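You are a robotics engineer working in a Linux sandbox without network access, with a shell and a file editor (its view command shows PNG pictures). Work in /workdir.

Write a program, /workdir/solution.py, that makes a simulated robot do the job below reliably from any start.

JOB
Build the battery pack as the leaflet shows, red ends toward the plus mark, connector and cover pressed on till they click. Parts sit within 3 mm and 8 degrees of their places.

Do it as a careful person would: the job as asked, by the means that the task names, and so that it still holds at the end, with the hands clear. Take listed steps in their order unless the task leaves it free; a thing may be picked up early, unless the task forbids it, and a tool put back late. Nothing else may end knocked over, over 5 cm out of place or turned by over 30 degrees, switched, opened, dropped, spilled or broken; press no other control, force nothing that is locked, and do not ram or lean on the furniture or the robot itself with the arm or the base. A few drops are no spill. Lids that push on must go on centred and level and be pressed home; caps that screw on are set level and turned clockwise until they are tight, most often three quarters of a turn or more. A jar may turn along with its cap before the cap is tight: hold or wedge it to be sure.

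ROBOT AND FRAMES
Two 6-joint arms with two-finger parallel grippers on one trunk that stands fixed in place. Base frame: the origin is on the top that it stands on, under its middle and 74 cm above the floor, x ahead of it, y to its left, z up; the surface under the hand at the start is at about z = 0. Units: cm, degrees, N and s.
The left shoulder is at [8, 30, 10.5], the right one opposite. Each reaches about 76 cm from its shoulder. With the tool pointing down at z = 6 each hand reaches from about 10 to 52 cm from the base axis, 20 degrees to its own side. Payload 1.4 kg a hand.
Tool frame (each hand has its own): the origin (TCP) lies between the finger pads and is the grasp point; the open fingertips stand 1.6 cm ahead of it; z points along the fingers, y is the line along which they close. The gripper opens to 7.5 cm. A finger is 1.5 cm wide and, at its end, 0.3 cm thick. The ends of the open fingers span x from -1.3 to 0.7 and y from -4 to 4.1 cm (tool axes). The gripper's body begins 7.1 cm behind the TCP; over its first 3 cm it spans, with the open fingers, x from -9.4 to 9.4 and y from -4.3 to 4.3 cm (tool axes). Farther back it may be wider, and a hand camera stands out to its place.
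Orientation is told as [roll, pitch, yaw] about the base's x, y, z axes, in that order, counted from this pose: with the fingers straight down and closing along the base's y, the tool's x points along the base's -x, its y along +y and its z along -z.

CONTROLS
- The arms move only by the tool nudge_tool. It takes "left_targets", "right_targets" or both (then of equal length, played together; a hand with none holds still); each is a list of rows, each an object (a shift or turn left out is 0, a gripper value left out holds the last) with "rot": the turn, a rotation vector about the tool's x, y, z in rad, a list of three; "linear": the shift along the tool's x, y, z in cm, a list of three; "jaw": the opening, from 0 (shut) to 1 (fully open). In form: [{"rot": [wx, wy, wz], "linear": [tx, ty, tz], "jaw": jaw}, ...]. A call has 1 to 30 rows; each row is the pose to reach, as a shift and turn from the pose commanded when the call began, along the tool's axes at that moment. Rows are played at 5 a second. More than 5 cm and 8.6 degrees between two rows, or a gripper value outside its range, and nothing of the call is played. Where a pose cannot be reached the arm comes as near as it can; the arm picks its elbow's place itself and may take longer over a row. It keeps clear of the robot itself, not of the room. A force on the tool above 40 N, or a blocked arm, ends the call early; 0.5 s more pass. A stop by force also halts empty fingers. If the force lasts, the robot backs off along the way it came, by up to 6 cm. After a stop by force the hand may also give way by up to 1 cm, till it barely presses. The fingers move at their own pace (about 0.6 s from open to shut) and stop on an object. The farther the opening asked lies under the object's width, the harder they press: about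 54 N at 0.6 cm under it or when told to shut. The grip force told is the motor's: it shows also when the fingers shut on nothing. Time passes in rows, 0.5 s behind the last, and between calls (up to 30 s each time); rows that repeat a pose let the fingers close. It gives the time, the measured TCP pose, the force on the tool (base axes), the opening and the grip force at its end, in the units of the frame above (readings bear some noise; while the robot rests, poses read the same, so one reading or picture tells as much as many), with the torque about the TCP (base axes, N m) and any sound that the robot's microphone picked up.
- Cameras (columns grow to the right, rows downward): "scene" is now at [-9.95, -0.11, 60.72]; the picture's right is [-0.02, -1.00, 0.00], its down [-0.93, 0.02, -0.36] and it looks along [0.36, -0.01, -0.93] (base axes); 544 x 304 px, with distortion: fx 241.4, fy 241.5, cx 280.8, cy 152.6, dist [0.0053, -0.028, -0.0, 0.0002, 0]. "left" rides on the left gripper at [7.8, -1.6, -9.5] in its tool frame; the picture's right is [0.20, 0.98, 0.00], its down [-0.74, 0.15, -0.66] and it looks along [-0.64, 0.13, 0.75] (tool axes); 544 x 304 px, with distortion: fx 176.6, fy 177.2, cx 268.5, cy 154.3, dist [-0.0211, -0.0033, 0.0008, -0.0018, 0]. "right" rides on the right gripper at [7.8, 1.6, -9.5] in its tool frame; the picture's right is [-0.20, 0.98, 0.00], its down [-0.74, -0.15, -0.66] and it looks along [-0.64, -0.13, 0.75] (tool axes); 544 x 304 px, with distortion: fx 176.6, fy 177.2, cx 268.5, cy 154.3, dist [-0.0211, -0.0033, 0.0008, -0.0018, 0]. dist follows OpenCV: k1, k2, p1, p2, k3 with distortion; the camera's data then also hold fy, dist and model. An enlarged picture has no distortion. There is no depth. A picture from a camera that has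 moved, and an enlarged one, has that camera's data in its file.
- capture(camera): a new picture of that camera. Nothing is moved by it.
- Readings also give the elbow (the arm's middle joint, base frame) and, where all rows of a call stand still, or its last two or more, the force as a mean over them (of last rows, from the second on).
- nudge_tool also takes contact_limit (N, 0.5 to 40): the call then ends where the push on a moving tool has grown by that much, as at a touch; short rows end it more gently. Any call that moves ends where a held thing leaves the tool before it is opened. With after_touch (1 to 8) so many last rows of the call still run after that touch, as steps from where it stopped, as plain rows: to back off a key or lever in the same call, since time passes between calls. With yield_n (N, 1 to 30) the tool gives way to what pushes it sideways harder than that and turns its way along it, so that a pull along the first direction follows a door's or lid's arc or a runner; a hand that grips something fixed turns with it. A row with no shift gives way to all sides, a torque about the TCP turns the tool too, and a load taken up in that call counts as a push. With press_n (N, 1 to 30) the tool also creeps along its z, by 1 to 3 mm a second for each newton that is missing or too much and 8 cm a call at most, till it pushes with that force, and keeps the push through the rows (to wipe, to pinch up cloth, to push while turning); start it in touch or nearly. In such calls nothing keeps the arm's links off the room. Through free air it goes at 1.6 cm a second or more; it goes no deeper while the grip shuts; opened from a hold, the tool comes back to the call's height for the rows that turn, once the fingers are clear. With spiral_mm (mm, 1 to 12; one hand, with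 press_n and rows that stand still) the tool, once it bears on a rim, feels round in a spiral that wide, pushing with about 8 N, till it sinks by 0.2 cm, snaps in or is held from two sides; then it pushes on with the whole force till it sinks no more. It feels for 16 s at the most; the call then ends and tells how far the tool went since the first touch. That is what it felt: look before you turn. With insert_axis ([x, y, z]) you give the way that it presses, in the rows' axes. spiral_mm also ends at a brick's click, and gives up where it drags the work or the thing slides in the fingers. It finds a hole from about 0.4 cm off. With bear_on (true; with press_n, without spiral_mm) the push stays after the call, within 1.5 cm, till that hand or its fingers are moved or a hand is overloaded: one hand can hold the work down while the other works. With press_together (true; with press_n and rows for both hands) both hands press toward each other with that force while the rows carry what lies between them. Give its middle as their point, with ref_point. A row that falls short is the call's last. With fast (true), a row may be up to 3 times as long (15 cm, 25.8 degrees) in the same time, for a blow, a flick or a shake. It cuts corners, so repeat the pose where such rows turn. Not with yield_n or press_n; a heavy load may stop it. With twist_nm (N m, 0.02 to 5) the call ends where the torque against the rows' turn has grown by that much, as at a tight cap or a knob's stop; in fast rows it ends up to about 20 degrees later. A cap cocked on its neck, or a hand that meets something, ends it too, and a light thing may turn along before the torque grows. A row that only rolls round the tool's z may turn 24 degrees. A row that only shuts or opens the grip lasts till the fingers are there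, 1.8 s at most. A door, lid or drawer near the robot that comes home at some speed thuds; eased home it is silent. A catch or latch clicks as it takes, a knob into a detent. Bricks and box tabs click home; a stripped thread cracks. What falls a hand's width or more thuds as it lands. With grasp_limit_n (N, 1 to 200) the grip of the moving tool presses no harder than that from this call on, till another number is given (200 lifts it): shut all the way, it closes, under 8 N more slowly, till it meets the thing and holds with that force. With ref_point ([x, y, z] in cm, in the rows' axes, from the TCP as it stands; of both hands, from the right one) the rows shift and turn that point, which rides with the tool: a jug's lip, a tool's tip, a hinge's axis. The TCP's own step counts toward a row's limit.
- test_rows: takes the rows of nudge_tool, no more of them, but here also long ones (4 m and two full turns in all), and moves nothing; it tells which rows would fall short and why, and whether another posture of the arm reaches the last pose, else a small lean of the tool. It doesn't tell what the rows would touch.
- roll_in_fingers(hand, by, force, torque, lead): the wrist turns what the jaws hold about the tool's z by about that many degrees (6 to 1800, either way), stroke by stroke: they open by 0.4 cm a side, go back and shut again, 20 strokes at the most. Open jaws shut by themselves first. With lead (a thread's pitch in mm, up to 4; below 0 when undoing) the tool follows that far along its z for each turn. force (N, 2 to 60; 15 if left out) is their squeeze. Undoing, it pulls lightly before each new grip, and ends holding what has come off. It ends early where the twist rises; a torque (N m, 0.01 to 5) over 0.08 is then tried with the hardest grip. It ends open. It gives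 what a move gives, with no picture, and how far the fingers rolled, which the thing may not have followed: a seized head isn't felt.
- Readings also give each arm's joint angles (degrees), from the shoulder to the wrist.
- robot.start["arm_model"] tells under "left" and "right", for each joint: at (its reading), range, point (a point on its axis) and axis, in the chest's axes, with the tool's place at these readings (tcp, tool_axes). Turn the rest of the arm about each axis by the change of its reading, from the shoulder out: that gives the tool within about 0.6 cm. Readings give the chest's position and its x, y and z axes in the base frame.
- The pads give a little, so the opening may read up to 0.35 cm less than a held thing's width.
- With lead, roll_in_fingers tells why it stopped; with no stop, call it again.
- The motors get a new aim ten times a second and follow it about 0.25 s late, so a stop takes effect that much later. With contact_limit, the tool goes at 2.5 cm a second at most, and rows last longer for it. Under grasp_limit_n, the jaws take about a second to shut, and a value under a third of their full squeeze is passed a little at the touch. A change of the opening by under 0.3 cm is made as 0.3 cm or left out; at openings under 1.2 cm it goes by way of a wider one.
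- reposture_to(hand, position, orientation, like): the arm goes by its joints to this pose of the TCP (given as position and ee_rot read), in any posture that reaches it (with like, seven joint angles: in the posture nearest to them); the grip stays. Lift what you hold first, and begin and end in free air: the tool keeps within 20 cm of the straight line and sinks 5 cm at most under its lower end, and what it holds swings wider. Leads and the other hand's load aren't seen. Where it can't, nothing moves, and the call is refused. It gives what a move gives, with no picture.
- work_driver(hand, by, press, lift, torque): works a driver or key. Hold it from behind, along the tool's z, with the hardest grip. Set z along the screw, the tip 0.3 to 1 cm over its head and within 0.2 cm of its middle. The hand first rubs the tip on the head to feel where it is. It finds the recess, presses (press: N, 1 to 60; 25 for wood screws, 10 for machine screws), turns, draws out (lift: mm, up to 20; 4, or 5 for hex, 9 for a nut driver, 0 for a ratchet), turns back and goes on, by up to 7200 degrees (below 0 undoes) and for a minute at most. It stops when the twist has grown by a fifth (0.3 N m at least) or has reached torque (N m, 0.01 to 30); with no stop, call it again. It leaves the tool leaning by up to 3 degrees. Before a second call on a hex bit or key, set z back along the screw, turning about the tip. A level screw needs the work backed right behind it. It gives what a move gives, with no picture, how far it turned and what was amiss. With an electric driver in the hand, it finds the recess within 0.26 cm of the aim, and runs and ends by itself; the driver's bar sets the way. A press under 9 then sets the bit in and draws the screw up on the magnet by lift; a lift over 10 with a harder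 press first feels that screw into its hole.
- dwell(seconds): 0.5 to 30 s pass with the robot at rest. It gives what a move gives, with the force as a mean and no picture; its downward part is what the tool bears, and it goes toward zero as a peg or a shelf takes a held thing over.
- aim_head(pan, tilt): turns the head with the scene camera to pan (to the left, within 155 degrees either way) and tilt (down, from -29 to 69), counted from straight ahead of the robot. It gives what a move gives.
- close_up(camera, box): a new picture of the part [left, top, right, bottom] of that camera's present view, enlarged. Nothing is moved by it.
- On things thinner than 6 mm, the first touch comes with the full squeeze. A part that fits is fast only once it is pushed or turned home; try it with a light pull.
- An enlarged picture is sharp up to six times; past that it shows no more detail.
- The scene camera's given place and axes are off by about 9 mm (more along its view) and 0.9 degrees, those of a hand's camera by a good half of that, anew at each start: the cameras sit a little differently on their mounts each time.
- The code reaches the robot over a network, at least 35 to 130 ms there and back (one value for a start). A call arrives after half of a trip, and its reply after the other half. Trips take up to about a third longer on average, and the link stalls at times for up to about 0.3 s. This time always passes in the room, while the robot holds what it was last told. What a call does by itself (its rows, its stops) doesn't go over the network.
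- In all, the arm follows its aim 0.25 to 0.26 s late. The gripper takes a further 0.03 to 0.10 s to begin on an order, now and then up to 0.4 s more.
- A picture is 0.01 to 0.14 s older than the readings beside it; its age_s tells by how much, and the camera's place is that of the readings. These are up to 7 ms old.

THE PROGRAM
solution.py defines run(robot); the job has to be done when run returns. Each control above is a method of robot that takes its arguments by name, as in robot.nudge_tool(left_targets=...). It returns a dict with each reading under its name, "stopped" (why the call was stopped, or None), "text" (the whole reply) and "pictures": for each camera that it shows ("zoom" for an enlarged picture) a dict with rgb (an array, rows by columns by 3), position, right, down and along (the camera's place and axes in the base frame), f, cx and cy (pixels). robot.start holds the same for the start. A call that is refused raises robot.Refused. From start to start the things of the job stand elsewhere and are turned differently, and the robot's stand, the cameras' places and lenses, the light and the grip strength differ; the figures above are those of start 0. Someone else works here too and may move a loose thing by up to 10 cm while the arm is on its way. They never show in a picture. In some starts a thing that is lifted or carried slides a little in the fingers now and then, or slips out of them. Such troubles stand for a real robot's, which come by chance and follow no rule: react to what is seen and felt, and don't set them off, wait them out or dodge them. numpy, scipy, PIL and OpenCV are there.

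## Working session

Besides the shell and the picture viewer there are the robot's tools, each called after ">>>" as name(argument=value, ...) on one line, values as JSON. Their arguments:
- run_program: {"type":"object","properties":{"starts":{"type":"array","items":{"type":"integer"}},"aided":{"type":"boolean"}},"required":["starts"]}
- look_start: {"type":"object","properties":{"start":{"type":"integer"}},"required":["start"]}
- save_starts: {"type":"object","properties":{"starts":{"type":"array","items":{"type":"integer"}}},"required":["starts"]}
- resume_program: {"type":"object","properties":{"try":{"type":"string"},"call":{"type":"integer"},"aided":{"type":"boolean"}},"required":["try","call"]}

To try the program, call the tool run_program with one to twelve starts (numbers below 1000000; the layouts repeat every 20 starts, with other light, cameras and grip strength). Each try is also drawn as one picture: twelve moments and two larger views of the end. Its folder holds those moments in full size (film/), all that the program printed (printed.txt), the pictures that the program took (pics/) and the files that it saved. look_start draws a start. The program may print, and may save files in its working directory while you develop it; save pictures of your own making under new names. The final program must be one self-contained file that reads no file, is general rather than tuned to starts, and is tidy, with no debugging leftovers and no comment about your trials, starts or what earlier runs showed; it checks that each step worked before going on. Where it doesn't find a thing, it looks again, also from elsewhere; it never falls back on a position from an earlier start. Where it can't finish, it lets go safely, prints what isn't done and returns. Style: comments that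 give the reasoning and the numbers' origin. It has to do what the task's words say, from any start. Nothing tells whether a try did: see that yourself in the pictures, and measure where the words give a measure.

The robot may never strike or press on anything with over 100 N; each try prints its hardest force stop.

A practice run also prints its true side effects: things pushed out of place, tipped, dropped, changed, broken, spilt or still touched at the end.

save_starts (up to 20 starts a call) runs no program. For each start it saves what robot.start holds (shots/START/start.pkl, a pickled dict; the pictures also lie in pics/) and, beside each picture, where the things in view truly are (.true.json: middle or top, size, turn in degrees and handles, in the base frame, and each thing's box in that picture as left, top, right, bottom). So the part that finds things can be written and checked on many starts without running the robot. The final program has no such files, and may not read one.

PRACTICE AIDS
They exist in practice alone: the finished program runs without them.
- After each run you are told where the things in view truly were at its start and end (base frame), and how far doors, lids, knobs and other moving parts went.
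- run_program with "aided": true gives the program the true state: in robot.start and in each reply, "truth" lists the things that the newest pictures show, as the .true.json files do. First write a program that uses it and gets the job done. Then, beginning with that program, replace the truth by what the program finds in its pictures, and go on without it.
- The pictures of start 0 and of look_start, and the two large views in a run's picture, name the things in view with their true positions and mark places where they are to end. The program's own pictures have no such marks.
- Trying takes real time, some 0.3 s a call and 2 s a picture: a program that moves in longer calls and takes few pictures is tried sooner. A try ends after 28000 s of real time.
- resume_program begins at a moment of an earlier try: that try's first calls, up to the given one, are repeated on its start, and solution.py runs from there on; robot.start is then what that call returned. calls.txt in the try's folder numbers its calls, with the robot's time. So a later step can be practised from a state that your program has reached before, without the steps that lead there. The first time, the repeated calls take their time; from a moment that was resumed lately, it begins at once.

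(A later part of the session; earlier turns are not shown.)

```bash
cd /workdir && sed -n 285,665p dev/src/40_job.py
```

```text
        arm.relax()
        self.rise(arm)

    def meet_jig(self, arm):
        """An arm's first looks at the jig, from three postures, teach it its errors."""
        stands = np.array([frame((x, y, 10)) @ turn(yaw * Z) @ turn((180 + lean) * Y)
                           for x, y, yaw, lean in itertools.product(
                               (-12, -4, 0), (-9, 0, 9), range(-90, 91, 30), (0, -15, -30))])
        cameras = stands @ arm.mount
        cost = np.array([angle(c[:3, 2], -c[:3, 3]) for c in cameras]) / 10
        # The black fingers are measured at the first stand, clear of the black case and cover.
        eyes, tips = cameras[:, None, :3, 3], carry(stands, np.array([(0, 0, TIP), (-3, 0, -2)]))
        ground = eyes + (tips - eyes) * eyes[..., 2:] / (eyes - tips)[..., 2:]
        dark = [(JIG, HERE), *things(p for p in self.loose if p.kind is COVER)]
        shaded = clearance(dark, ground) < 4
        for first in (True, False, False):
            _, joints, room = arm.solve(stands)
            best = np.argmin(cost + 100 * (room < 6) + 20 * first * shaded)
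            self.travel(arm, stands[best])
            if first:
                self.calibrate(arm)
                view = arm.look()
                found = Search(view, [TABLE_TOP]).find(JIG, JIG_BLUE, lambda p: norm(p, axis=1) < 20)
                if not found:
                    raise Trouble("the hand's camera doesn't see the jig")
                view = arm.rig.look(arm.side, inv(found[0][0]) @ view.pose, around(JIG, HERE, 1), 1.8)
                view.pose = inv(Fit(JIG, HERE, [view], [], (.4, .4, .6, 3, 3, 2),
                                    reaches=(24, 10, 4)).pose) @ view.pose
            else:
                view = arm.look(around(JIG, HERE, 0), 1.8)
            self.sight_jig(arm, view)
            cost += 6 * np.exp(-(norm(joints - joints[best], axis=1) / 50) ** 2)
        self.touch_jig(arm)
        arm.met_jig = True

    def sight_part(self, arm, part, view):
        """Finds a loose part's pose anew in a view of the hand's camera: by its colours, and
        by its edges alone, as a face in the arm's shadow loses its colour. True if it lies
        about where it was thought to; otherwise its grasp has to be planned again."""
        kind, before, others = part.kind, part.pose, [arm.fingers, *self.others(part)]
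        search = Search(view, [TABLE_TOP, *self.pads])
        search.hide([arm.fingers])
        found = self.identify(search, kind, lambda p: kind.shape.clearance(before, p) < 2, others)
        fits = [fit for _, fit in found if not self.taken(kind, fit.pose, but=part)]
        fit = surest([*fits[:1], self.fit_loose(kind, before, view, others, 2.5)])
        note("   sighted", [round(float(f.quality), 2) for f in (*fits[:1], fit)], between(before, fit.pose))
        if fit.quality > .35:
            part.pose = max(fit.pose @ kind.turns, key=lambda p: p[:3, 0] @ before[:3, 0])
            return norm(between(before, part.pose) / (2.5, 2.5, 2.5, 15, 15, 15)) < 1
        count = len(self.known(kind))
        self.loose.remove(part)
        self.phantoms.append(part)
        self.look_round(arm)
        if len(self.known(kind)) < count:
            raise Trouble(f"the {kind.name} isn't where it was")
        return False

    def sight_load(self, arm, view, first=False):
        """Finds how the held part sits in the fingers. One view tells too little of its depth
        and pitch; those are kept as they were when it was taken. Between the pads it can only
        slide along, so a later look moves it across only if that fits much better."""
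        kind, pose = arm.load.kind, arm.hand @ arm.grip
        closing, up = arm.hand[:3, 1], pose[:3, 2]
        pivot = frame(carry(arm.hand, (TIP - .3) * Z), np.c_[np.cross(closing, up), closing, up])
        free, slid = (Fit(kind.shape, pose, [view], [arm.fingers, *self.others()], spread, pivot)
                      for spread in ((.15, .04, .003, .03, .03, .3), (.2, .002, .003, .02, .02, .02)))
        fit = free if first or free.quality > slid.quality + .2 else slid
        note("   load q%.2f" % fit.quality, fit.step[:6], "FREE" * (fit is free and not first))
        if fit.quality < .1:
            raise Trouble(f"the {kind.name} isn't to be made out in the fingers")
        arm.grip = inv(arm.hand) @ fit.pose

    def still_there(self, arm, part):
        """A last look from right over a part: someone else may have moved it meanwhile."""
        view = self.look_at_tips(arm, part.kind)
        fit = self.fit_loose(part.kind, part.pose, view, [arm.fingers, *self.others(part)])
        note("   last %s q%.2f n%d" % (part.kind.name, fit.quality, fit.count), between(part.pose, fit.pose))
        return fit.quality > .1

    def look_at_tips(self, arm, kind=CELL):
        """One picture of the fingertips, a part's near half and what lies round them."""
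        half = min(kind.shape.size[0] / 2, 5.5)
        return arm.look(carry(arm.hand, np.array([(half + 1, 0, 2), (-1, 0, 2)])), 2.)

    # -- planning

    def efforts(self, arm, kind, grasps, poses, obstacles, wider=AMPLE):
        """What each grasp costs at each pose; without end where it can't be had."""
        hands = (poses[:, None] @ grasps).reshape(-1, 4, 4)
        above = (kind.raised(poses)[:, None] @ grasps).reshape(-1, 4, 4)
        readings, joints, room = arm.solve(np.vstack([hands, above]))
        room = room.reshape(2, -1).min(0)
        cost = np.where(room > 3, np.maximum(10 - room, 0) / 4, np.inf)
        # With the elbow bent by over 135 degrees the gripper comes close to its own arm;
        # by under 38, a small step of the hand is a large one of the joints.
        elbow = joints[:, 2].reshape(2, -1)
        cost += (np.maximum(elbow[0] - 135, 0) + np.maximum(38 - elbow.min(0), 0)) / 2
        for failed, hand in self.failures:
            if failed is arm:
                cost += 5 * np.exp(-np.sum((between(hands, hand) / (3, 3, 3, 25, 25, 25)) ** 2, 1))
        able = np.flatnonzero(np.isfinite(cost))
        opened = [hand_points(kind.opening(grasp, wider)) for grasp in grasps]
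        fingers, body = (np.array(points)[able % len(grasps)] for points in zip(*opened))
        for at, points, keep, group in (
                (hands, fingers, .4, [*obstacles, *self.leaflets]),
                (hands, body, 1.5, [*obstacles, *self.leaflets, TABLE_TOP]),
                (readings, np.hstack([fingers, body]), 1., [(ROBOT, HERE)])):
            clear = clearance(group, carry(at[able], points), keep + 1.5)
            cost[able] += np.where(clear > keep - 1, 12 * np.maximum(keep - clear, 0), np.inf)
        # The robot halts its hand up to 2 cm short of its own body, so more room there is better.
        cost[able] += 2 * np.maximum(2.5 - clear, 0)
        return cost.reshape(len(poses), -1)

    def clear_places(self, part):
        """Poses in which a part could stand on the bare table, the nearest to the jig first."""
        shape = part.kind.shape
        # The fingers want 2 cm round it; the table counts as clear along its middle line.
        line = np.linspace(-.5, .5, 7)[:, None] * shape.size[0] * X
        spots = TABLE_GRID[::2, ::6][self.clearings[::2, ::6] > 2 + shape.size[1] / 2]
        turns = turn(np.arange(0, 360, 45)[:, None] * Z)
        poses = (frame(spots - shape.low[2] * Z)[:, None] @ turns).reshape(-1, 4, 4)
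        lines = carry(poses, line)
        cells = np.round(lines - TABLE_GRID[0, 0])[..., :2].astype(int)
        cells = np.clip(cells, 0, np.subtract(self.clearings.shape, 1))
        room = self.clearings[cells[..., 0], cells[..., 1]].min(1)
        poses = poses[np.minimum(room, clearance(self.others(part), lines, 5)) > 2 + shape.size[1] / 2]
        return poses[np.argsort(norm(poses[:, :2, 3], axis=1), kind="stable")][:240]

    def plan(self, seats):
        """The arm, the part, the grasp, the seat and the pose to go on with. Parts of a kind
        are shared out among their seats so that as many as can go straight in. Where none
        can, the seat is None and the pose a place on the table from which the part can."""
        kind = seats[0].kind
        seats = [seat for seat in seats if seat.kind is kind]
        parts = self.known(kind)

        def costs(poses, obstacles):        # by pose, arm and grasp
            return np.stack([self.efforts(arm, kind, kind.grasps, np.array(poses), obstacles)
                             for arm in self.rig.arms], 1)

        taking = np.vstack([costs([part.pose], self.others(part)) for part in parts]) + kind.costs
        taking += [[.3 * (arm is not self.busy)] for arm in self.rig.arms]
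        seating = np.array([costs(seat.pose @ kind.turns, []) for seat in seats])
        seating[..., kind.endwise] = np.inf
        direct = taking[:, None, None] + seating
        least = np.minimum(direct.min((2, 3, 4)), 1e3)
        p, s = min(zip(*linear_sum_assignment(least)), key=lambda pair: least[pair])
        if least[p, s] > 10 and len(places := self.clear_places(parts[p])):
            resting = costs(places, self.others(parts[p]))
            onward = (resting + kind.costs + seating[s].min(0)).min((1, 2), keepdims=True)
            detour = taking[p] + resting + onward
            if detour.min() + 6 < least[p, s]:
                place, a, g = np.unravel_index(detour.argmin(), detour.shape)
                return self.rig.arms[a], parts[p], kind.grasps[g], None, places[place]
        if least[p, s] == 1e3:
            raise Trouble(f"no grasp brings the {kind.name} to its seat")
        t, a, g = np.unravel_index(direct[p, s].argmin(), direct[p, s].shape)
        return self.rig.arms[a], parts[p], kind.grasps[g], seats[s], seats[s].pose @ kind.turns[t]

    # -- moving

    @staticmethod
    def routes(start, end):
        """Ways between joint angles, the plainest first: straight or drawn in, and with the
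        wrist turned on the way, afterwards or beforehand."""
        shorter = max(start, end, key=lambda joints: joints[2])[1:5]
        for wrist, (share, via) in itertools.product(
                ((start[5], end[5]), start[5], end[5]),
                ((0, shorter), (.5, DRAWN_IN[0]), (1, DRAWN_IN[0]), (1, DRAWN_IN[1]), (1, shorter))):
            stops = np.array([start, start, end, end])
            stops[1:3, 1:5] += share * (via - stops[1:3, 1:5])
            stops[1:3, 5] = wrist
            yield np.vstack([np.linspace(a, b, int(norm(b - a) / 5) + 2)[1:]
                             for a, b in zip(stops, stops[1:]) if norm(b - a) > 0] + [end])

    def swing(self, arm, end, gap=None):
        """Takes the arm to joint angles, by the way that keeps best off what stands tall."""
        bodies = [(np.vstack(hand_points(arm.gap)), self.tall)]
        if arm.load:
            edges = np.vstack(np.linspace(*np.split(arm.load.kind.shape.box, 2), 9))
            bodies.append((carry(arm.grip, edges), [*self.leaflets, (POSTS, self.rig.base)]))
        least = np.inf
        for joints in self.routes(arm.joints, end):
            hands = arm.hands_at(joints)
            lowest = np.min([carry(hands, points)[..., 2].min(1) for points, _ in bodies], 0)
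            lift = np.maximum(min(SAFE, lowest[-1]) - lowest, 0)[:, None] * Z
            clear = [clearance(group, carry(shifted(hands, lift), points)) for points, group in bodies]
            # 2.5 cm of room are enough; one close pass counts for more than many fair ones.
            risk = np.sum(np.maximum(2.5 - np.array(clear), 0) ** 4)
            if risk < .7 * least - .1:
                least, poses = risk, shifted(arm.linkage.forward(joints)[0], lift)
            if least < .1:
                break
        if not arm.play(list(poses), gap):
            raise Trouble("the arm was stopped on its way")

    def travel(self, arm, hand, gap=None):
        self.park(but=arm)
        _, (end,), (room,) = arm.solve(hand[None])
        if room < 0:
            raise Trouble("a pose is out of reach")
        self.swing(arm, end, gap)

    def park(self, but=None):
        """One arm works at a time, while the other is parked."""
        for arm in self.rig.arms:
            if arm is not but and norm(arm.joints - PARKED) > 10:
                self.swing(arm, PARKED)
        self.busy = but

    def rise(self, arm):
        """Lifts the hand and its load to the height for travelling."""
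        points = carry(arm.hand @ arm.grip, arm.load.kind.shape.box) if arm.load else arm.tips
        arm.shift(max(SAFE + .2 - points[:, 2].min(), 0) * Z, longest=(1.2, 8))
        note("   rise lag", round(norm(between(arm.read, arm.commanded)[:3]), 2)) if norm(between(arm.read, arm.commanded)[:3]) > .7 else 0
        # A free hand comes to rest within a centimetre of its command.
        if arm.load and norm(between(arm.read, arm.commanded)[:3]) > 1.6:
            arm.relax()
            part = arm.unload()
            arm.set_gap(arm.gap + 1)
            raise Trouble(f"the {part.kind.name} is held back by something", part)

    def step_aside(self, arm, kind, hand):
        """Thin parts are looked at between the open fingers from 4 cm beside the hand's pose,
        where their faces show."""
        aside = frame(np.sign(arm.mount[1, 3]) * 4 * (kind is not COVER) * Y)
        stands = hand @ np.array([aside, inv(aside), HERE])
        clear = clearance(self.tall, carry(stands, np.vstack(hand_points(WIDE))))
        good = (arm.solve(stands)[2] > 1) & (clear > 2.2)
        self.travel(arm, stands[np.argmax(good | (0, 0, 1))], WIDE)

    def feel(self, arm, level):
        """Sets the fingertips on what lies under them, with about 3 N; tells how far over
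        a level that is."""
        if not arm.shift((level - .7 - arm.tips[:, 2].min()) * Z, longest=(.4, 8)):
            raise Trouble("the hand was stopped on its way down")
        arm.relax()
        return arm.tips[:, 2].min() - level

    def sound(self, arm, part):
        """How much higher than thought the ground beside a part is, if it is free to touch.
        The hand is never 0.9 cm off, so then it has met something else."""
        ground = part.pose[2, 3] + part.kind.shape.low[2]
        landed = arm.tips + (ground + .35 - arm.tips[:, 2].min()) * Z
        if clearance(self.others(part), landed) < .25:
            return 0
        over = self.feel(arm, ground)
        note("   sound", round(over, 2))
        return over * (over < .9)

    def pick(self, arm, part, grasp):
        """Takes a part up, unless it turns out to lie elsewhere."""
        kind = part.kind
        self.step_aside(arm, kind, kind.raised(part.pose) @ grasp)
        view = arm.look(around(kind.shape, part.pose, 1), 2 if kind.shape.size[0] > 10 else 2.6)
        if not self.sight_part(arm, part, view):
            return
        over = kind.shape.high[2] - carry(grasp, TIP * Z)[2] + .5
        self.travel(arm, kind.raised(part.pose) @ grasp, kind.opening(grasp))
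        arm.trim(shifted(part.pose @ grasp, over * Z), .1)
        if not self.still_there(arm, part):
            return self.rise(arm)
        if kind is not COVER:
            sight = part.pose[:3, 3] - view.eye
            part.pose = shifted(part.pose, sight / sight[2] * self.sound(arm, part))
        arm.trim(part.pose @ grasp, .07)
        self.take_hold(arm, part)
        self.loose.remove(part)
        part.home = part.pose
        self.sight_load(arm, self.look_at_tips(arm, kind), first=True)
        self.rise(arm)

    def take_hold(self, arm, part):
        kind = part.kind
        arm.set_gap(0)
        # The pads square the part up and centre it.
        grip = inv(arm.hand) @ part.pose
        square = Rotation.align_vectors([Y], [grip[:3, :3] @ np.round(grip[1, :3])])[0].as_matrix()
        grip = frame(grip[:3, 3] * (1, 0, 1), square @ grip[:3, :3])
        # Shut on a part, the fingers press with about 54 N.
        if not arm.grips(kind.span(inv(grip))) or arm.reading("grasp_force") < 20:
            arm.set_gap(kind.opening(inv(grip)))
            raise Trouble(f"the fingers didn't close on the {kind.name}", part)
        arm.load, arm.grip = part, grip

    def line_up(self, arm, pose):
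        """Brings the held part just over a pose. The readings are good for a short way only,
        so it is looked at till the last correction is a small one."""
        kind = arm.load.kind
        goal = kind.raised(pose, kind.entry + .45)
        for _ in range(4):
            view = self.look_at_tips(arm, kind)
            self.sight_jig(arm, view)
            self.sight_load(arm, view)
            miss = carry(arm.hand @ arm.grip, kind.shape.box) - carry(goal, kind.shape.box)
            note("   miss", np.abs(miss).max(0))
            near = np.abs(miss).max() < .5
            arm.trim(goal @ inv(arm.grip), .04 if near else .15)
            if near:
                return

    def work_in(self, arm, pose):
        """Lowers the held part into its seat.

        The soft arm gives about 5 N for each centimetre that the command lies beyond what it
        touches. A part that bears on a wall jams when it is dragged, so it is lifted and
        set on again a little aside.
        """
        kind = arm.load.kind
        self.travel(arm, kind.raised(pose) @ inv(arm.grip))
        depth = min(kind.entry - carry(pose, kind.shape.box)[:, 2].min(), 1.8)
        away = -unit(np.cross(np.cross(Z, arm.hand[:3, 0]), Z))
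        # Glare lengthens the part's near end, so it seems 0.06 cm nearer the camera than it
        # is. A plate's far wall has no lead-in, so plates keep 0.05 toward the near one.
        aim = shifted(pose, -.06 * away * (kind is not COVER) - .05 * X * (kind in PLATES.values()))
        for tap, (along, across) in enumerate(TAPS):
            self.line_up(arm, shifted(aim, along * away + across * np.cross(Z, away)))
            down = (arm.hand @ arm.grip)[2, 3] - pose[2, 3] + max(.9 - depth, 0)
            arm.shift(-down * Z, longest=(.25, 8))
            if kind is not CELL:
                arm.play(shifted(arm.commanded, WIGGLE))
            arm.relax()
            held = arm.hand @ arm.grip
            miss = between(pose, held)
            note("left", miss, along, across)
            if norm(miss[:2]) < .6 and miss[2] < kind.proud:
                return
            # A wall's top is felt 0.1 cm too high. If it seems higher still, the part hangs
            # lower than thought, and so lies farther along the camera's line of sight.
            ray, lower = held[:3, 3] - (arm.hand @ arm.mount)[:3, 3], miss[2] - depth - .1
            if tap == 0 and lower > .12:
                arm.grip = inv(arm.hand) @ shifted(held, -ray / ray[2] * min(lower, .5))
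            arm.shift(max(depth + .6 - between(pose, arm.hand @ arm.grip)[2], .5) * Z)
        raise Trouble(f"the {kind.name} doesn't go into its seat")

    def looks_seated(self, arm, part, hand):
        self.rise(arm)
        self.step_aside(arm, part.kind, shifted(hand, 3 * Z))
        view = arm.look(around(part.kind.shape, part.pose, 0), 2.)
        self.sight_jig(arm, view)
        fit = Fit(part.kind.shape, part.pose, [view], [arm.fingers, *self.others(part)],
                  (.05, .003, .3, .03, 2, .03), part.pose, (16, 6, 3))
        note("seated", part.kind.name, between(part.pose, fit.pose).round(2), round(fit.quality, 2))
        return -.4 < fit.step[2] < .2 + part.kind.catch and fit.quality > .15

    def handiest(self, part):
        """An arm, and its hand's pose with the fingertips on the middle of a part's top. The
        arm at work and its present posture are the best known."""
        kind = part.kind
        touches = shifted(kind.grasps, kind.shape.high * Z - carry(kind.grasps, TIP_MIDDLE[None])[:, 0])
        cost = np.array([self.efforts(arm, kind, touches, part.pose[None], [])[0] + kind.costs
                         + 5 * (arm is not self.busy)
                         + norm(between(arm.hand, part.pose @ touches)[:, 3:], axis=1) / 30
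                         for arm in self.rig.arms])
        a, t = np.unravel_index(cost.argmin(), cost.shape)
        return self.rig.arms[a], part.pose @ touches[t]

    def poise(self, part, gap):
        """Brings fingertips over the middle of a part's top."""
        arm, hand = self.handiest(part)
        self.travel(arm, part.kind.raised(part.pose) @ inv(part.pose) @ hand, gap)
        self.sight_jig(arm, self.look_at_tips(arm, part.kind))
        arm.trim(shifted(hand, 1.2 * Z), .07)
        return arm, hand

    def feels_seated(self, part):
        """With one end on a wall, a part's middle stands 0.45 cm too high."""
        arm, _ = self.poise(part, 0)
        over = self.feel(arm, carry(part.pose, part.kind.shape.high * Z)[2])
        note("   felt", round(over, 2))
        self.rise(arm)
        return abs(over - part.kind.catch) < .3

    def press_home(self, part):
        """Presses on the part's middle; true once its catch is heard. Through a grip the
        bending wrist would prise it up again, and on a single point it would tip; so the
        fingertips stand on it, a little apart."""
        arm, hand = self.poise(part, .4 * part.kind.width)
        for _ in range(16):
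            # Catches take at 24 N at the most; the robot stops itself at 40 N.
            if self.rig.latched or arm.reading("wrist_force")[2] > 30:
```

```bash
cd /workdir && grep -n "cover\|TROUBLE\|left\|located\|felt\|miss\|load\|fetch" runs/053_start3000/notes.txt | tail -60 | cut -c1-170
```

```text
360:[534]    fit362 locate cover q0.11 n178 [-0.06 -0.12 -0.36 -3.38  4.06  2.51  0.03]
361:[534]    fit363 locate cover q0.07 n192 [ 0.2   0.1  -0.45  7.44 -4.76  0.53  0.02]
362:[534]    fit364 locate cover q0.41 n637 [ 0.05  0.06  0.24 -4.01  1.78  1.08  0.03]
363:[534]    fit365 locate cover q0.30 n499 [ 0.01 -0.19 -0.08  1.42 -0.39  0.27  0.03]
364:[534]    fit366 locate cover q0.08 n225 [-0.69 -0.18  0.13  2.52 -0.06 -3.83 -0.  ]
365:[534]    fit367 locate cover q0.08 n237 [ 0.46  0.07  0.52 -9.78  0.94 -1.7   0.01]
366:[534]    fit368 locate cover q0.53 n630 [-0.42 -0.19  0.64  1.49  0.48  0.06 -0.15]
367:[534]    fit369 locate cover q0.34 n618 [ 0.33  0.24  0.39 -5.28  0.5   0.11 -0.04]
368:[534]    fit370 locate cover q0.07 n243 [-0.21 -0.05 -0.38  7.21  0.92 -0.   -0.  ]
369:[534]    fit371 locate cover q0.07 n232 [ 0.01 -0.06  0.2  -4.75 -2.53  0.19 -0.  ]
370:[534]    fit372 locate cover q0.54 n631 [-0.4  -0.07  0.39  2.76 -0.67 -0.18 -0.15]
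371:[534]    fit373 locate cover q0.31 n632 [-0.12  0.11  0.16 -6.27  1.84 -0.17 -0.04]
372:[534]    fit374 locate cover q0.09 n228 [-0.21 -0.01  0.2   0.13  0.25 -2.03  0.  ]
373:[534]    fit375 locate cover q0.09 n232 [ 0.32 -0.22  0.55 -5.4   0.93 -1.    0.01]
374:[534]    located [(0.34, True, 0.3, 1.6, 3.9), (0.33, True, 0.3, 1.6, 3.9), (0.15, True, 0.2, 1.5, 3.7), (0.13, True, 0.2, 1.1, 3.7)]
375:[534]    fetch left 1.2 [-0.3   0.    1.35] [ 0.  0. -1.] -1.2 [0.29 1.63 3.95] [-0.02  0.02  1.  ]
378:[540] TROUBLE the fingers didn't close on the cover
382:[548] TROUBLE the jig isn't to be made out
387:[562]    fit384 locate cover q0.51 n668 [-0.86  0.1   0.25 -4.43 -2.28 -0.39  0.01]
388:[562]    fit385 locate cover q0.51 n667 [ 0.    0.    0.29 -1.67  0.91 -0.36  0.02]
389:[562]    fit386 locate cover q0.41 n650 [ 0.24 -0.    0.32  1.58 -0.6  -0.4   0.01]
390:[562]    fit387 locate cover q0.08 n178 [-0.22  0.21  0.53  0.34  0.09 -0.36 -0.02]
391:[562]    fit388 locate cover q0.09 n169 [ 0.22 -0.07  0.42  0.94 -0.23 -1.03 -0.02]
392:[562]    fit389 locate cover q0.51 n667 [ 0.    0.02  0.25 -2.45  1.01 -0.18  0.02]
393:[562]    fit390 locate cover q0.39 n656 [ 0.06 -0.02  0.29  2.66 -0.28 -0.23  0.01]
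394:[562]    fit391 locate cover q0.07 n190 [ 0.01  0.07 -0.01  5.23  2.8   0.67  0.  ]
395:[562]    fit392 locate cover q0.06 n237 [-0.09 -0.12  0.04 -7.31 -2.55  1.3  -0.01]
396:[562]    fit393 locate cover q0.58 n669 [ 0.03  0.01  0.22 -3.34  0.67 -0.31  0.  ]
397:[562]    fit394 locate cover q0.43 n656 [ 0.03 -0.01  0.25  3.85  0.05 -0.35  0.  ]
398:[562]    fit395 locate cover q0.26 n86 [ 0.06  0.28  0.03 28.05  3.99  2.84 -0.01]
399:[562]    fit396 locate cover q0.26 n86 [ -0.06  -0.28   0.03 -28.1   -3.96   2.88  -0.01]
400:[562]    located []
401:[577]    identify cover []
404:[584]    identify cover [(0.36, 4.7, -5.6)]
405:[584] plan right cover [ 4.71 -5.56  0.63] grasp [0.3  0.   1.35] [ 0.  0. -1.] seat [0.  0.  2.7]
406:[584] pick right cover t=861
407:[589]    identify cover [(0.14, -0.2, 2.9), (0.04, -8.5, -6.4)]
409:[594]    identify cover [(0.07, -5.6, 52.2), (0.11, -16.0, 52.8), (0.1, -18.0, 42.7), (0.08, -13.7, 31.1), (0.02, 38.4, 7.2), (0.03, 31.4, 10.0), (0.04, 39.1, -1.6), 
410:[594] TROUBLE the cover isn't where it was
411:[608]    identify cover []
414:[615]    identify cover [(0.37, 4.9, -5.9)]
415:[615] plan right cover [ 4.9  -5.93  0.51] grasp [6.3  0.   1.35] [ 0.  0. -1.] seat [0.  0.  2.7]
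416:[615] pick right cover t=898
417:[620]    identify cover [(0.56, -0.1, 4.2)]
419:[620] plan right cover [-0.14  4.21  0.9 ] grasp [0.3  0.   1.35] [ 0.  0. -1.] seat [0.  0.  2.7]
420:[620] pick right cover t=908
421:[623]    identify cover []
423:[623] plan right cover [0.04 1.4  3.15] grasp [2.3  0.   1.35] [ 0.  0. -1.] seat [0.  0.  2.7]
424:[623] pick right cover t=911
425:[626]    identify cover []
427:[630]    last cover q0.98 n200 [-0.03 -0.   -0.06 -0.09  0.   -0.09]
429:[634]    load q0.96 [ 0.03  0.01 -0.02  0.04 -0.1   0.68] 
430:[635] place right cover t=920
432:[637]    load q0.95 [ 0.   -0.   -0.01  0.01 -0.03  0.01] 
433:[637]    miss [0.12 0.03 1.1 ]
435:[639]    load q0.95 [ 0.   -0.   -0.01  0.01 -0.02  0.  ] 
436:[639]    miss [0.11 0.02 0.11]
437:[643] left [-0.03 -0.02  0.24  0.51 -0.35  0.04] 0 0
440:[648]    fit428 looks_seated cover q1.00 n367 [-0.08  0.01  0.16 -0.   -0.02 -0.05 -0.  ]
441:[648] seated cover [ 0.01  0.08  0.16 -0.02  0.   -0.05] 1.0
```

```bash
cd /workdir && cat dev/src/00_head.py dev/src/10_shapes.py
```

```text
"""Builds the battery pack: board, four contact plates, six cells, connector, cover.

The seats leave about half a millimetre of play and the arms are read some millimetres
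wrong, so nothing is placed by the readings alone. Shape models of the jig and the parts
are fitted to the edges in enlarged pictures; the hand camera then tells where the held
part stands over its seat, and the arm is corrected until both agree.

All poses are 4 x 4 matrices in the jig's frame: origin on the table under the middle of
the case, z up, y along the case toward the minus mark. Units: cm, degrees, N.
"""
import contextlib
import functools
import itertools
import re

import cv2
import numpy as np
from scipy.optimize import linear_sum_assignment
from scipy.spatial import ConvexHull
from scipy.spatial.distance import cdist
from scipy.spatial.transform import Rotation

X, Y, Z = np.eye(3)
HERE = np.eye(4)
inv = np.linalg.inv
norm = np.linalg.norm


class Trouble(Exception):
    """A step didn't come out as it should; it may have left a part lying anyhow."""

    def __init__(self, message, stray=None):
        super().__init__(message)
        self.stray = stray


# ---------------------------------------------------------------------------- geometry

def frame(at=(0, 0, 0), axes=np.eye(3)):
    """The pose (or stack of poses) with this origin and these axes as columns."""
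    pose = np.tile(np.eye(4), np.broadcast_shapes(np.shape(at)[:-1], np.shape(axes)[:-2]) + (1, 1))
    pose[..., :3, :3], pose[..., :3, 3] = axes, at
    return pose


def turn(vector):
    """The pose that turns by this rotation vector."""
    return frame(axes=Rotation.from_rotvec(np.radians(vector)).as_matrix())


def carry(pose, points):
    """Points of a pose's frame, told in the frame around it."""
    if pose.ndim == 3:
        return points @ pose[:, :3, :3].transpose(0, 2, 1) + pose[:, None, :3, 3]
    return points @ pose[:3, :3].T + pose[:3, 3]


def shifted(pose, by):
    """The pose moved by a vector of the frame around it."""
    return frame(by) @ pose


def displaced(step, pivot):
    """The motion that shifts by step[:3] and turns by step[3:], in and about a pivot pose."""
    return pivot @ frame(step[:3]) @ turn(step[3:]) @ inv(pivot)


def between(a, b):
    """Shift and turn, in the outer frame's axes, that bring pose a to pose b."""
    turning = Rotation.from_matrix((b @ inv(a))[..., :3, :3]).as_rotvec(degrees=True)
    return np.concatenate([b[..., :3, 3] - a[..., :3, 3], turning], -1)


def moved(pose, step):
    """The pose shifted and turned (about its own origin) in the outer frame's axes."""
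    step = np.asarray(step, float)
    return frame(pose[..., :3, 3] + step[..., :3], (turn(step[..., 3:]) @ pose)[..., :3, :3])


def unit(v):
    return v / np.maximum(norm(v, axis=-1, keepdims=True), 1e-9)


def angle(a, b):
    return np.degrees(np.arccos(np.clip(unit(a) @ unit(b), -1, 1)))


# ------------------------------------------------------------------------------ shapes

# Colours of upward faces as the cameras show them, with the table counted as 1, 1, 1.
TABLE, WHITE, STEEL = (1, 1, 1), (1.15, 1.2, 1.3), (1, 1, 1.05)
BLACK, DARK, PINK = (.33, .34, .38), (.2, .2, .22), (1.08, .84, 1.01)
JIG_BLUE, BLUE, RED = (.2, .6, 1), (.35, .5, 1.04), (1.02, .32, .31)
TEAL, GREEN, YELLOW, OCHRE = (.32, .85, .85), (.33, .58, .44), (1.15, .88, .25), (.6, .45, .13)


class Solid:
    """A convex piece of one colour, its edges rounded by radius.

    A print lies flat on another piece and hides nothing; a plain piece shows its outline only.
    """

    def __init__(self, corners, colour, radius=0., is_print=False, plain=False):
        corners = np.array(corners, float)
        self.corners, self.colour = corners, np.array(colour, float)
        self.radius, self.is_print, self.plain = radius, is_print, plain or is_print
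        hull = ConvexHull(corners)
        _, first, face = np.unique(np.round(hull.equations, 4) + 0., axis=0,
                                   return_index=True, return_inverse=True)
        self.planes, face = hull.equations[first], face.ravel()
        self.triangles, self.normals = corners[hull.simplices], hull.equations[:, :3]
        self.edges = []         # both ends and the normals of both faces
        for i, (triangle, neighbours) in enumerate(zip(hull.simplices, hull.neighbors)):
            for k, j in enumerate(neighbours):
                if face[i] < face[j]:
                    self.edges.append([*corners[np.delete(triangle, k)],
                                       self.planes[face[i], :3], self.planes[face[j], :3]])


def box(x, y, z, colour, **options):
    return Solid(list(itertools.product(x, y, z)), colour, **options)


def centred(size, colour, **options):
    return box(*[(-s / 2, s / 2) for s in size], colour, **options)


def prism(axis, span, middle, radius, colour, sides=24, **options):
    """A cylinder along one axis; middle holds its other two coordinates."""
    ring = [(middle[0] + radius * np.cos(a), middle[1] + radius * np.sin(a))
            for a in np.linspace(0, 2 * np.pi, sides, endpoint=False)]
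    return Solid([np.insert(p, axis, s) for p in ring for s in span], colour, **options)


def rod(a, b, radius):
    """A rough cylinder between two points."""
    along = unit(np.subtract(b, a))
    across = unit(np.cross(along, (.6, .7, .4)))
    ring = radius * Rotation.from_rotvec(np.arange(8)[:, None] * np.pi / 4 * along).apply(across)
    return Solid(np.vstack([a + ring, b + ring]), BLACK)


class Shape:
    """A rigid thing made of solids."""

    def __init__(self, solids):
        self.solids, self.bulk = solids, [s for s in solids if not s.is_print]
        corners = np.vstack([s.corners for s in self.bulk])
        self.low, self.high = corners.min(0), corners.max(0)
        self.size = self.high - self.low
        self.box = np.array(list(itertools.product(*zip(self.low, self.high))))
        most = max(len(s.planes) for s in self.bulk)
        self.planes = np.array([np.resize(s.planes, (most, 4)) for s in self.bulk], np.float32)
        self.colours = np.array([s.colour for s in self.bulk])
        ordered = self.bulk + [s for s in solids if s.is_print]
        self.edges = np.array([e for s in ordered for e in s.edges])
        self.owner = np.array([i for i, s in enumerate(ordered) for _ in s.edges])
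        self.edge_colour = np.array([s.colour for s in ordered])[self.owner]
        self.edge_radius = np.array([s.radius for s in ordered])[self.owner]
        self.edge_plain = np.array([s.plain for s in ordered])[self.owner]
        self.edge_print = self.owner >= len(self.bulk)

    def posed(self, pose):
        return Shape([Solid(carry(pose, s.corners), s.colour, s.radius, s.is_print, s.plain)
                      for s in self.solids])

    def skin(self):
        """Points spread evenly over the outside: places, normals, colours, area of each."""
        triangles = np.vstack([s.triangles for s in self.solids])
        normals = np.vstack([s.normals for s in self.solids])
        colours = np.array([s.colour for s in self.solids for _ in s.triangles])
        sides = triangles[:, 1:] - triangles[:, :1]
        areas = np.cumsum(norm(np.cross(sides[:, 0], sides[:, 1]), axis=1)) / 2
        count = 900
        face = np.searchsorted(areas, (np.arange(count) + .5) / count * areas[-1])
        share = np.arange(count)[:, None] * (.7549, .5698) % 1         # an even sequence
        share = np.where(share.sum(1, keepdims=True) > 1, 1 - share, share)
        points = triangles[face, 0] + np.einsum("nk,nki->ni", share, sides[face])
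        lifted = np.c_[points + .002 * normals[face], np.ones(count)]
        bare = np.all([(lifted @ s.planes.T).max(1) > 0 for s in self.solids], 0)
        return points[bare], normals[face][bare], colours[face][bare], areas[-1] / count

    def clearance(self, pose, points, far=3.):
        """How far points lie outside the shape; from `far` on, outside its box."""
        local = carry(inv(pose), points)
        room = np.maximum(self.low - local, local - self.high).max(-1)
        near = room < far
        inside = local[near].astype(np.float32)
        room[near] = np.min([(inside @ s[:, :3].T + s[:, 3]).max(1) for s in self.planes], 0)
        return room

    def cast(self, pose, eye, rays, skip=None):
        """Distance, colour and normal where rays meet the shape; skip names a solid for each ray."""
        depth, (colour, normal) = np.full(len(rays), np.inf), np.zeros((2, len(rays), 3))
        eye, rays = carry(inv(pose), eye), rays @ pose[:3, :3] + 1e-9
        ends = (np.array([self.low, self.high])[:, None] - eye) / rays
        near = np.flatnonzero(np.maximum(ends.min(0).max(1), 0) <= ends.max(0).min(1))
        if not len(near):
            return depth, colour, normal
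        solids, faces, _ = self.planes.shape
        flat = self.planes.transpose(1, 0, 2).reshape(-1, 4)
        slope = (flat[:, :3] @ rays[near].T.astype(np.float32)).reshape(faces, solids, -1)
        slope[slope == 0] = 1e-9
        meet = -(flat @ np.append(eye, 1).astype(np.float32)).reshape(faces, solids, 1) / slope
        entries = np.where(slope < 0, meet, -np.inf)
        enter, leave = entries.max(0), np.where(slope > 0, meet, np.inf).min(0)
        enter[(enter > leave) | (enter < 0)] = np.inf
        index = np.arange(len(near))
        if skip is not None:
            own = skip[near] < solids
            enter[skip[near][own], index[own]] = np.inf
        solid = enter.argmin(0)
        normal[near] = self.planes[solid, entries[:, solid, index].argmax(0), :3] @ pose[:3, :3].T
        depth[near], colour[near] = enter[solid, index], self.colours[solid]
        return depth, colour, normal


def lit(colour, normal, rays=None, ground=None):
    """The light comes from above: upright faces show about half as bright. Seen at a
    grazing angle a face mirrors the shaded ground behind it (Schlick's rule)."""
    colour = colour * (.5 + .5 * np.clip(normal[:, 2:], -.3, 1))
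    if ground is None:
        return colour
    mirrored = (1 - np.abs(np.sum(normal * rays, 1, keepdims=True))) ** 5
    return colour + mirrored * (.8 * ground - colour)


# The jig and the case, measured from enlarged pictures taken all round them.
JIG_TOP, FLOOR, RIM = 1.02, 1.2, 2.1
RIB_X, CHANNEL_PITCH, PLATE_PITCH = -.372, 2.2, 7.1
BOARD_X, SOCKET_Y, SOCKET_RIM = 2.4, -12.35, 1.7


def rib(x, y, top=RIM, lead=(1, 1, 1, 1)):
    """A wall of the case, with a lead-in of 0.09 x 0.14 on its -x, +x, -y, +y sides."""
    x, y, cut = sorted(x), sorted(y), .09 * np.array(lead)
    crest = (x[0] + cut[0], x[1] - cut[1]), (y[0] + cut[2], y[1] - cut[3]), (top,)
    return Solid([*itertools.product(x, y, (FLOOR, top - .14)), *itertools.product(*crest)], BLACK)


def jig_shape():
    ink = (JIG_TOP, JIG_TOP + .003)
    solids = [box((-5.08, 4.35), (-14.49, 14.49), (0, JIG_TOP), JIG_BLUE, radius=.25, plain=True),
              box((-4.77, -3.37), (-11.453, -9.853), ink, RED, is_print=True),
              box((-3.946, -3.546), (10.257, 11.091), ink, WHITE, is_print=True),
              box((-2.95, 2.95), (-13.25, 11.2), (JIG_TOP, FLOOR), BLACK),
              box((1.975, 2.105), (-10.9, 10.9), (FLOOR, 1.88), BLACK)]
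    solids += [prism(2, ink, (x, y), .304, STEEL, sides=16, is_print=True)
               for x in (-4.518, 3.785) for y in (-13.92, 13.92)]
    for x in RIB_X + CHANNEL_PITCH * np.arange(-1, 2):
        for y in PLATE_PITCH * np.arange(-1, 2):
            solids.append(rib((x - .154, x + .154), (y - 3.312, y + 3.312)))
    for s in (-1, 1):
        inward = (s > 0, s < 0)
        solids += [rib((2.7 * s, 2.95 * s), (-11.2, 11.2), lead=inward + (0, 0)),
                   rib((-2.7, 2.7), (10.9 * s, 11.2 * s), lead=(0, 0) + inward),
                   rib((2.105, 2.7), (6.06 * s, 6.675 * s), lead=(0, 0) + inward)]
        for t in (-1, 1):
            solids += [rib((1.2 * s, 1.8 * s), SOCKET_Y + t * np.array([.636, .848]),
                           SOCKET_RIM, (0, 0, t > 0, t < 0)),
                       rib((1.835 * s, 2.047 * s), SOCKET_Y + t * np.array([.3, .6]),
                           SOCKET_RIM, inward + (0, 0))]
    return Shape(solids)


# Every part has its origin in its middle, x along its length and z up as it is built in;
# the fingers close along its y. The red end of a cell and of the cover is at +x.

def board_shape():
    chips = [box((x - w / 2, x + w / 2), (-.225, .225), (-h / 2, h / 2), DARK, radius=.02)
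             for x, w, h in ((0, 1.2, 1), (2.4, .7, .6), (-2.4, .7, .6), (4.5, .9, .5), (-4.5, .9, .5))]
    return Shape([centred((12, .2, 1.8), GREEN, radius=.03), *chips])


def plate_shape(colour):
    return Shape([centred((4.5, .34, 1.8), colour, radius=.04),
                  centred((3.4, .39, .7), STEEL, plain=True)])


def cell_shape():
    return Shape([prism(0, (-3.2, 2.1), (0, 0), .91, TEAL),
                  prism(0, (2.1, 3.145), (0, 0), .91, RED),
                  prism(0, (3.145, 3.25), (0, 0), .38, STEEL, plain=True),
                  prism(0, (-3.22, -3.2), (0, 0), .65, STEEL, plain=True)])


def connector_shape():
    slots = [box((x - .046, x + .046), (-.44, .44), (.8, .805), OCHRE, is_print=True)
             for x in .45 * np.arange(-3, 4)]
    return Shape([centred((3.6, 1.2, 1.6), YELLOW, radius=.1, plain=True), *slots])


def cover_shape():
    return Shape([centred((22.4, 5.89, 1.2), BLACK, radius=.04, plain=True),
                  box((-8, 4.03), (-2.005, 2.005), (.6, .605), WHITE, is_print=True),
                  box((8.02, 10.03), (-2.51, 2.51), (.6, .605), RED, is_print=True)])


JIG = jig_shape()
CASE = Shape([solid for solid in JIG.solids if tuple(solid.colour) == BLACK])
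BED = Shape([solid for solid in JIG.solids if solid not in CASE.solids])
TABLE_TOP = Shape([box((-200, 200), (-200, 200), (-1, 0), TABLE)]), HERE


# The hand in its tool frame, measured from its own camera's pictures at several openings.
TIP, TIP_X = 1.6, (-.85, .25)
TIP_MIDDLE = np.array([np.mean(TIP_X), 0, TIP])


def finger_section(side, gap, height, inner, outer):
    """Corners of a finger at a height over its tip; the far edge leans back by 41 degrees."""
    return [(x, side * (gap / 2 + y + .03 * height), TIP - height)
            for x in (TIP_X[0] - .87 * height, TIP_X[1] + .01 * height) for y in (inner, outer)]


@functools.lru_cache(64)
def fingers_shape(gap):
    solids = []
    for side in (-1, 1):
        for start, end, radius in (((.08, 0, .15), (6.6, 0, .15), 0),               # pad
                                   ((0, .1, .31), (6.6, .1, 1.23), .07),            # blade
                                   ((2.76, .12, .7), (6.6, .12, 2.15), .07)):       # root
            solids.append(Solid(finger_section(side, gap, *start) + finger_section(side, gap, *end),
                                BLACK, radius=radius, plain=True))
    return Shape(solids)


def hand_points(gap):
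    """Points on the fingers' outside, and on the gripper's body, camera and wrist."""
    fingers = [np.linspace(*finger_section(side, gap, height, 0, thick)[1::2], 5)
               for side in (-1, 1) for height, thick in ((0, .31), (.6, .41), (1.2, .52), (2, .65),
                                                         (2.76, .78), (4.5, 1.4), (6.6, 2.15))]
    ring = turn(np.arange(0, 360, 30)[:, None] * Z)[:, :3, 0]
    body = [ring * radius + (-4.4, 0, z) for radius, z in ((5, -7.1), (5.5, -12), (7, -17), (5, -24))]
    body.append(list(itertools.product((-9.4, .6, 6.5, 9.4), (-3.5, 0, 3.5), (-7.6, -11))))
    return np.vstack(fingers), np.vstack(body)


# The head's mast and the arms' feet, in the base frame. The robot keeps its hands off the
# feet's flat plates, too, as if they were as high as the first joint.
POSTS = Shape([prism(2, (0, 1.5), (0, 0), 5.7, BLACK, 12), rod((0, 0, 0), (-4, 0, 30), 3.6),
               *[rod((6, y, 0), (6, y, 14), 5.5) for y in (-30, 30)]])
ROBOT = Shape([*POSTS.solids,
               *[box((2.3, 9.7), (y - 10.2, y + 10.2), (0, 6.4), BLACK) for y in (-30, 30)]])
```

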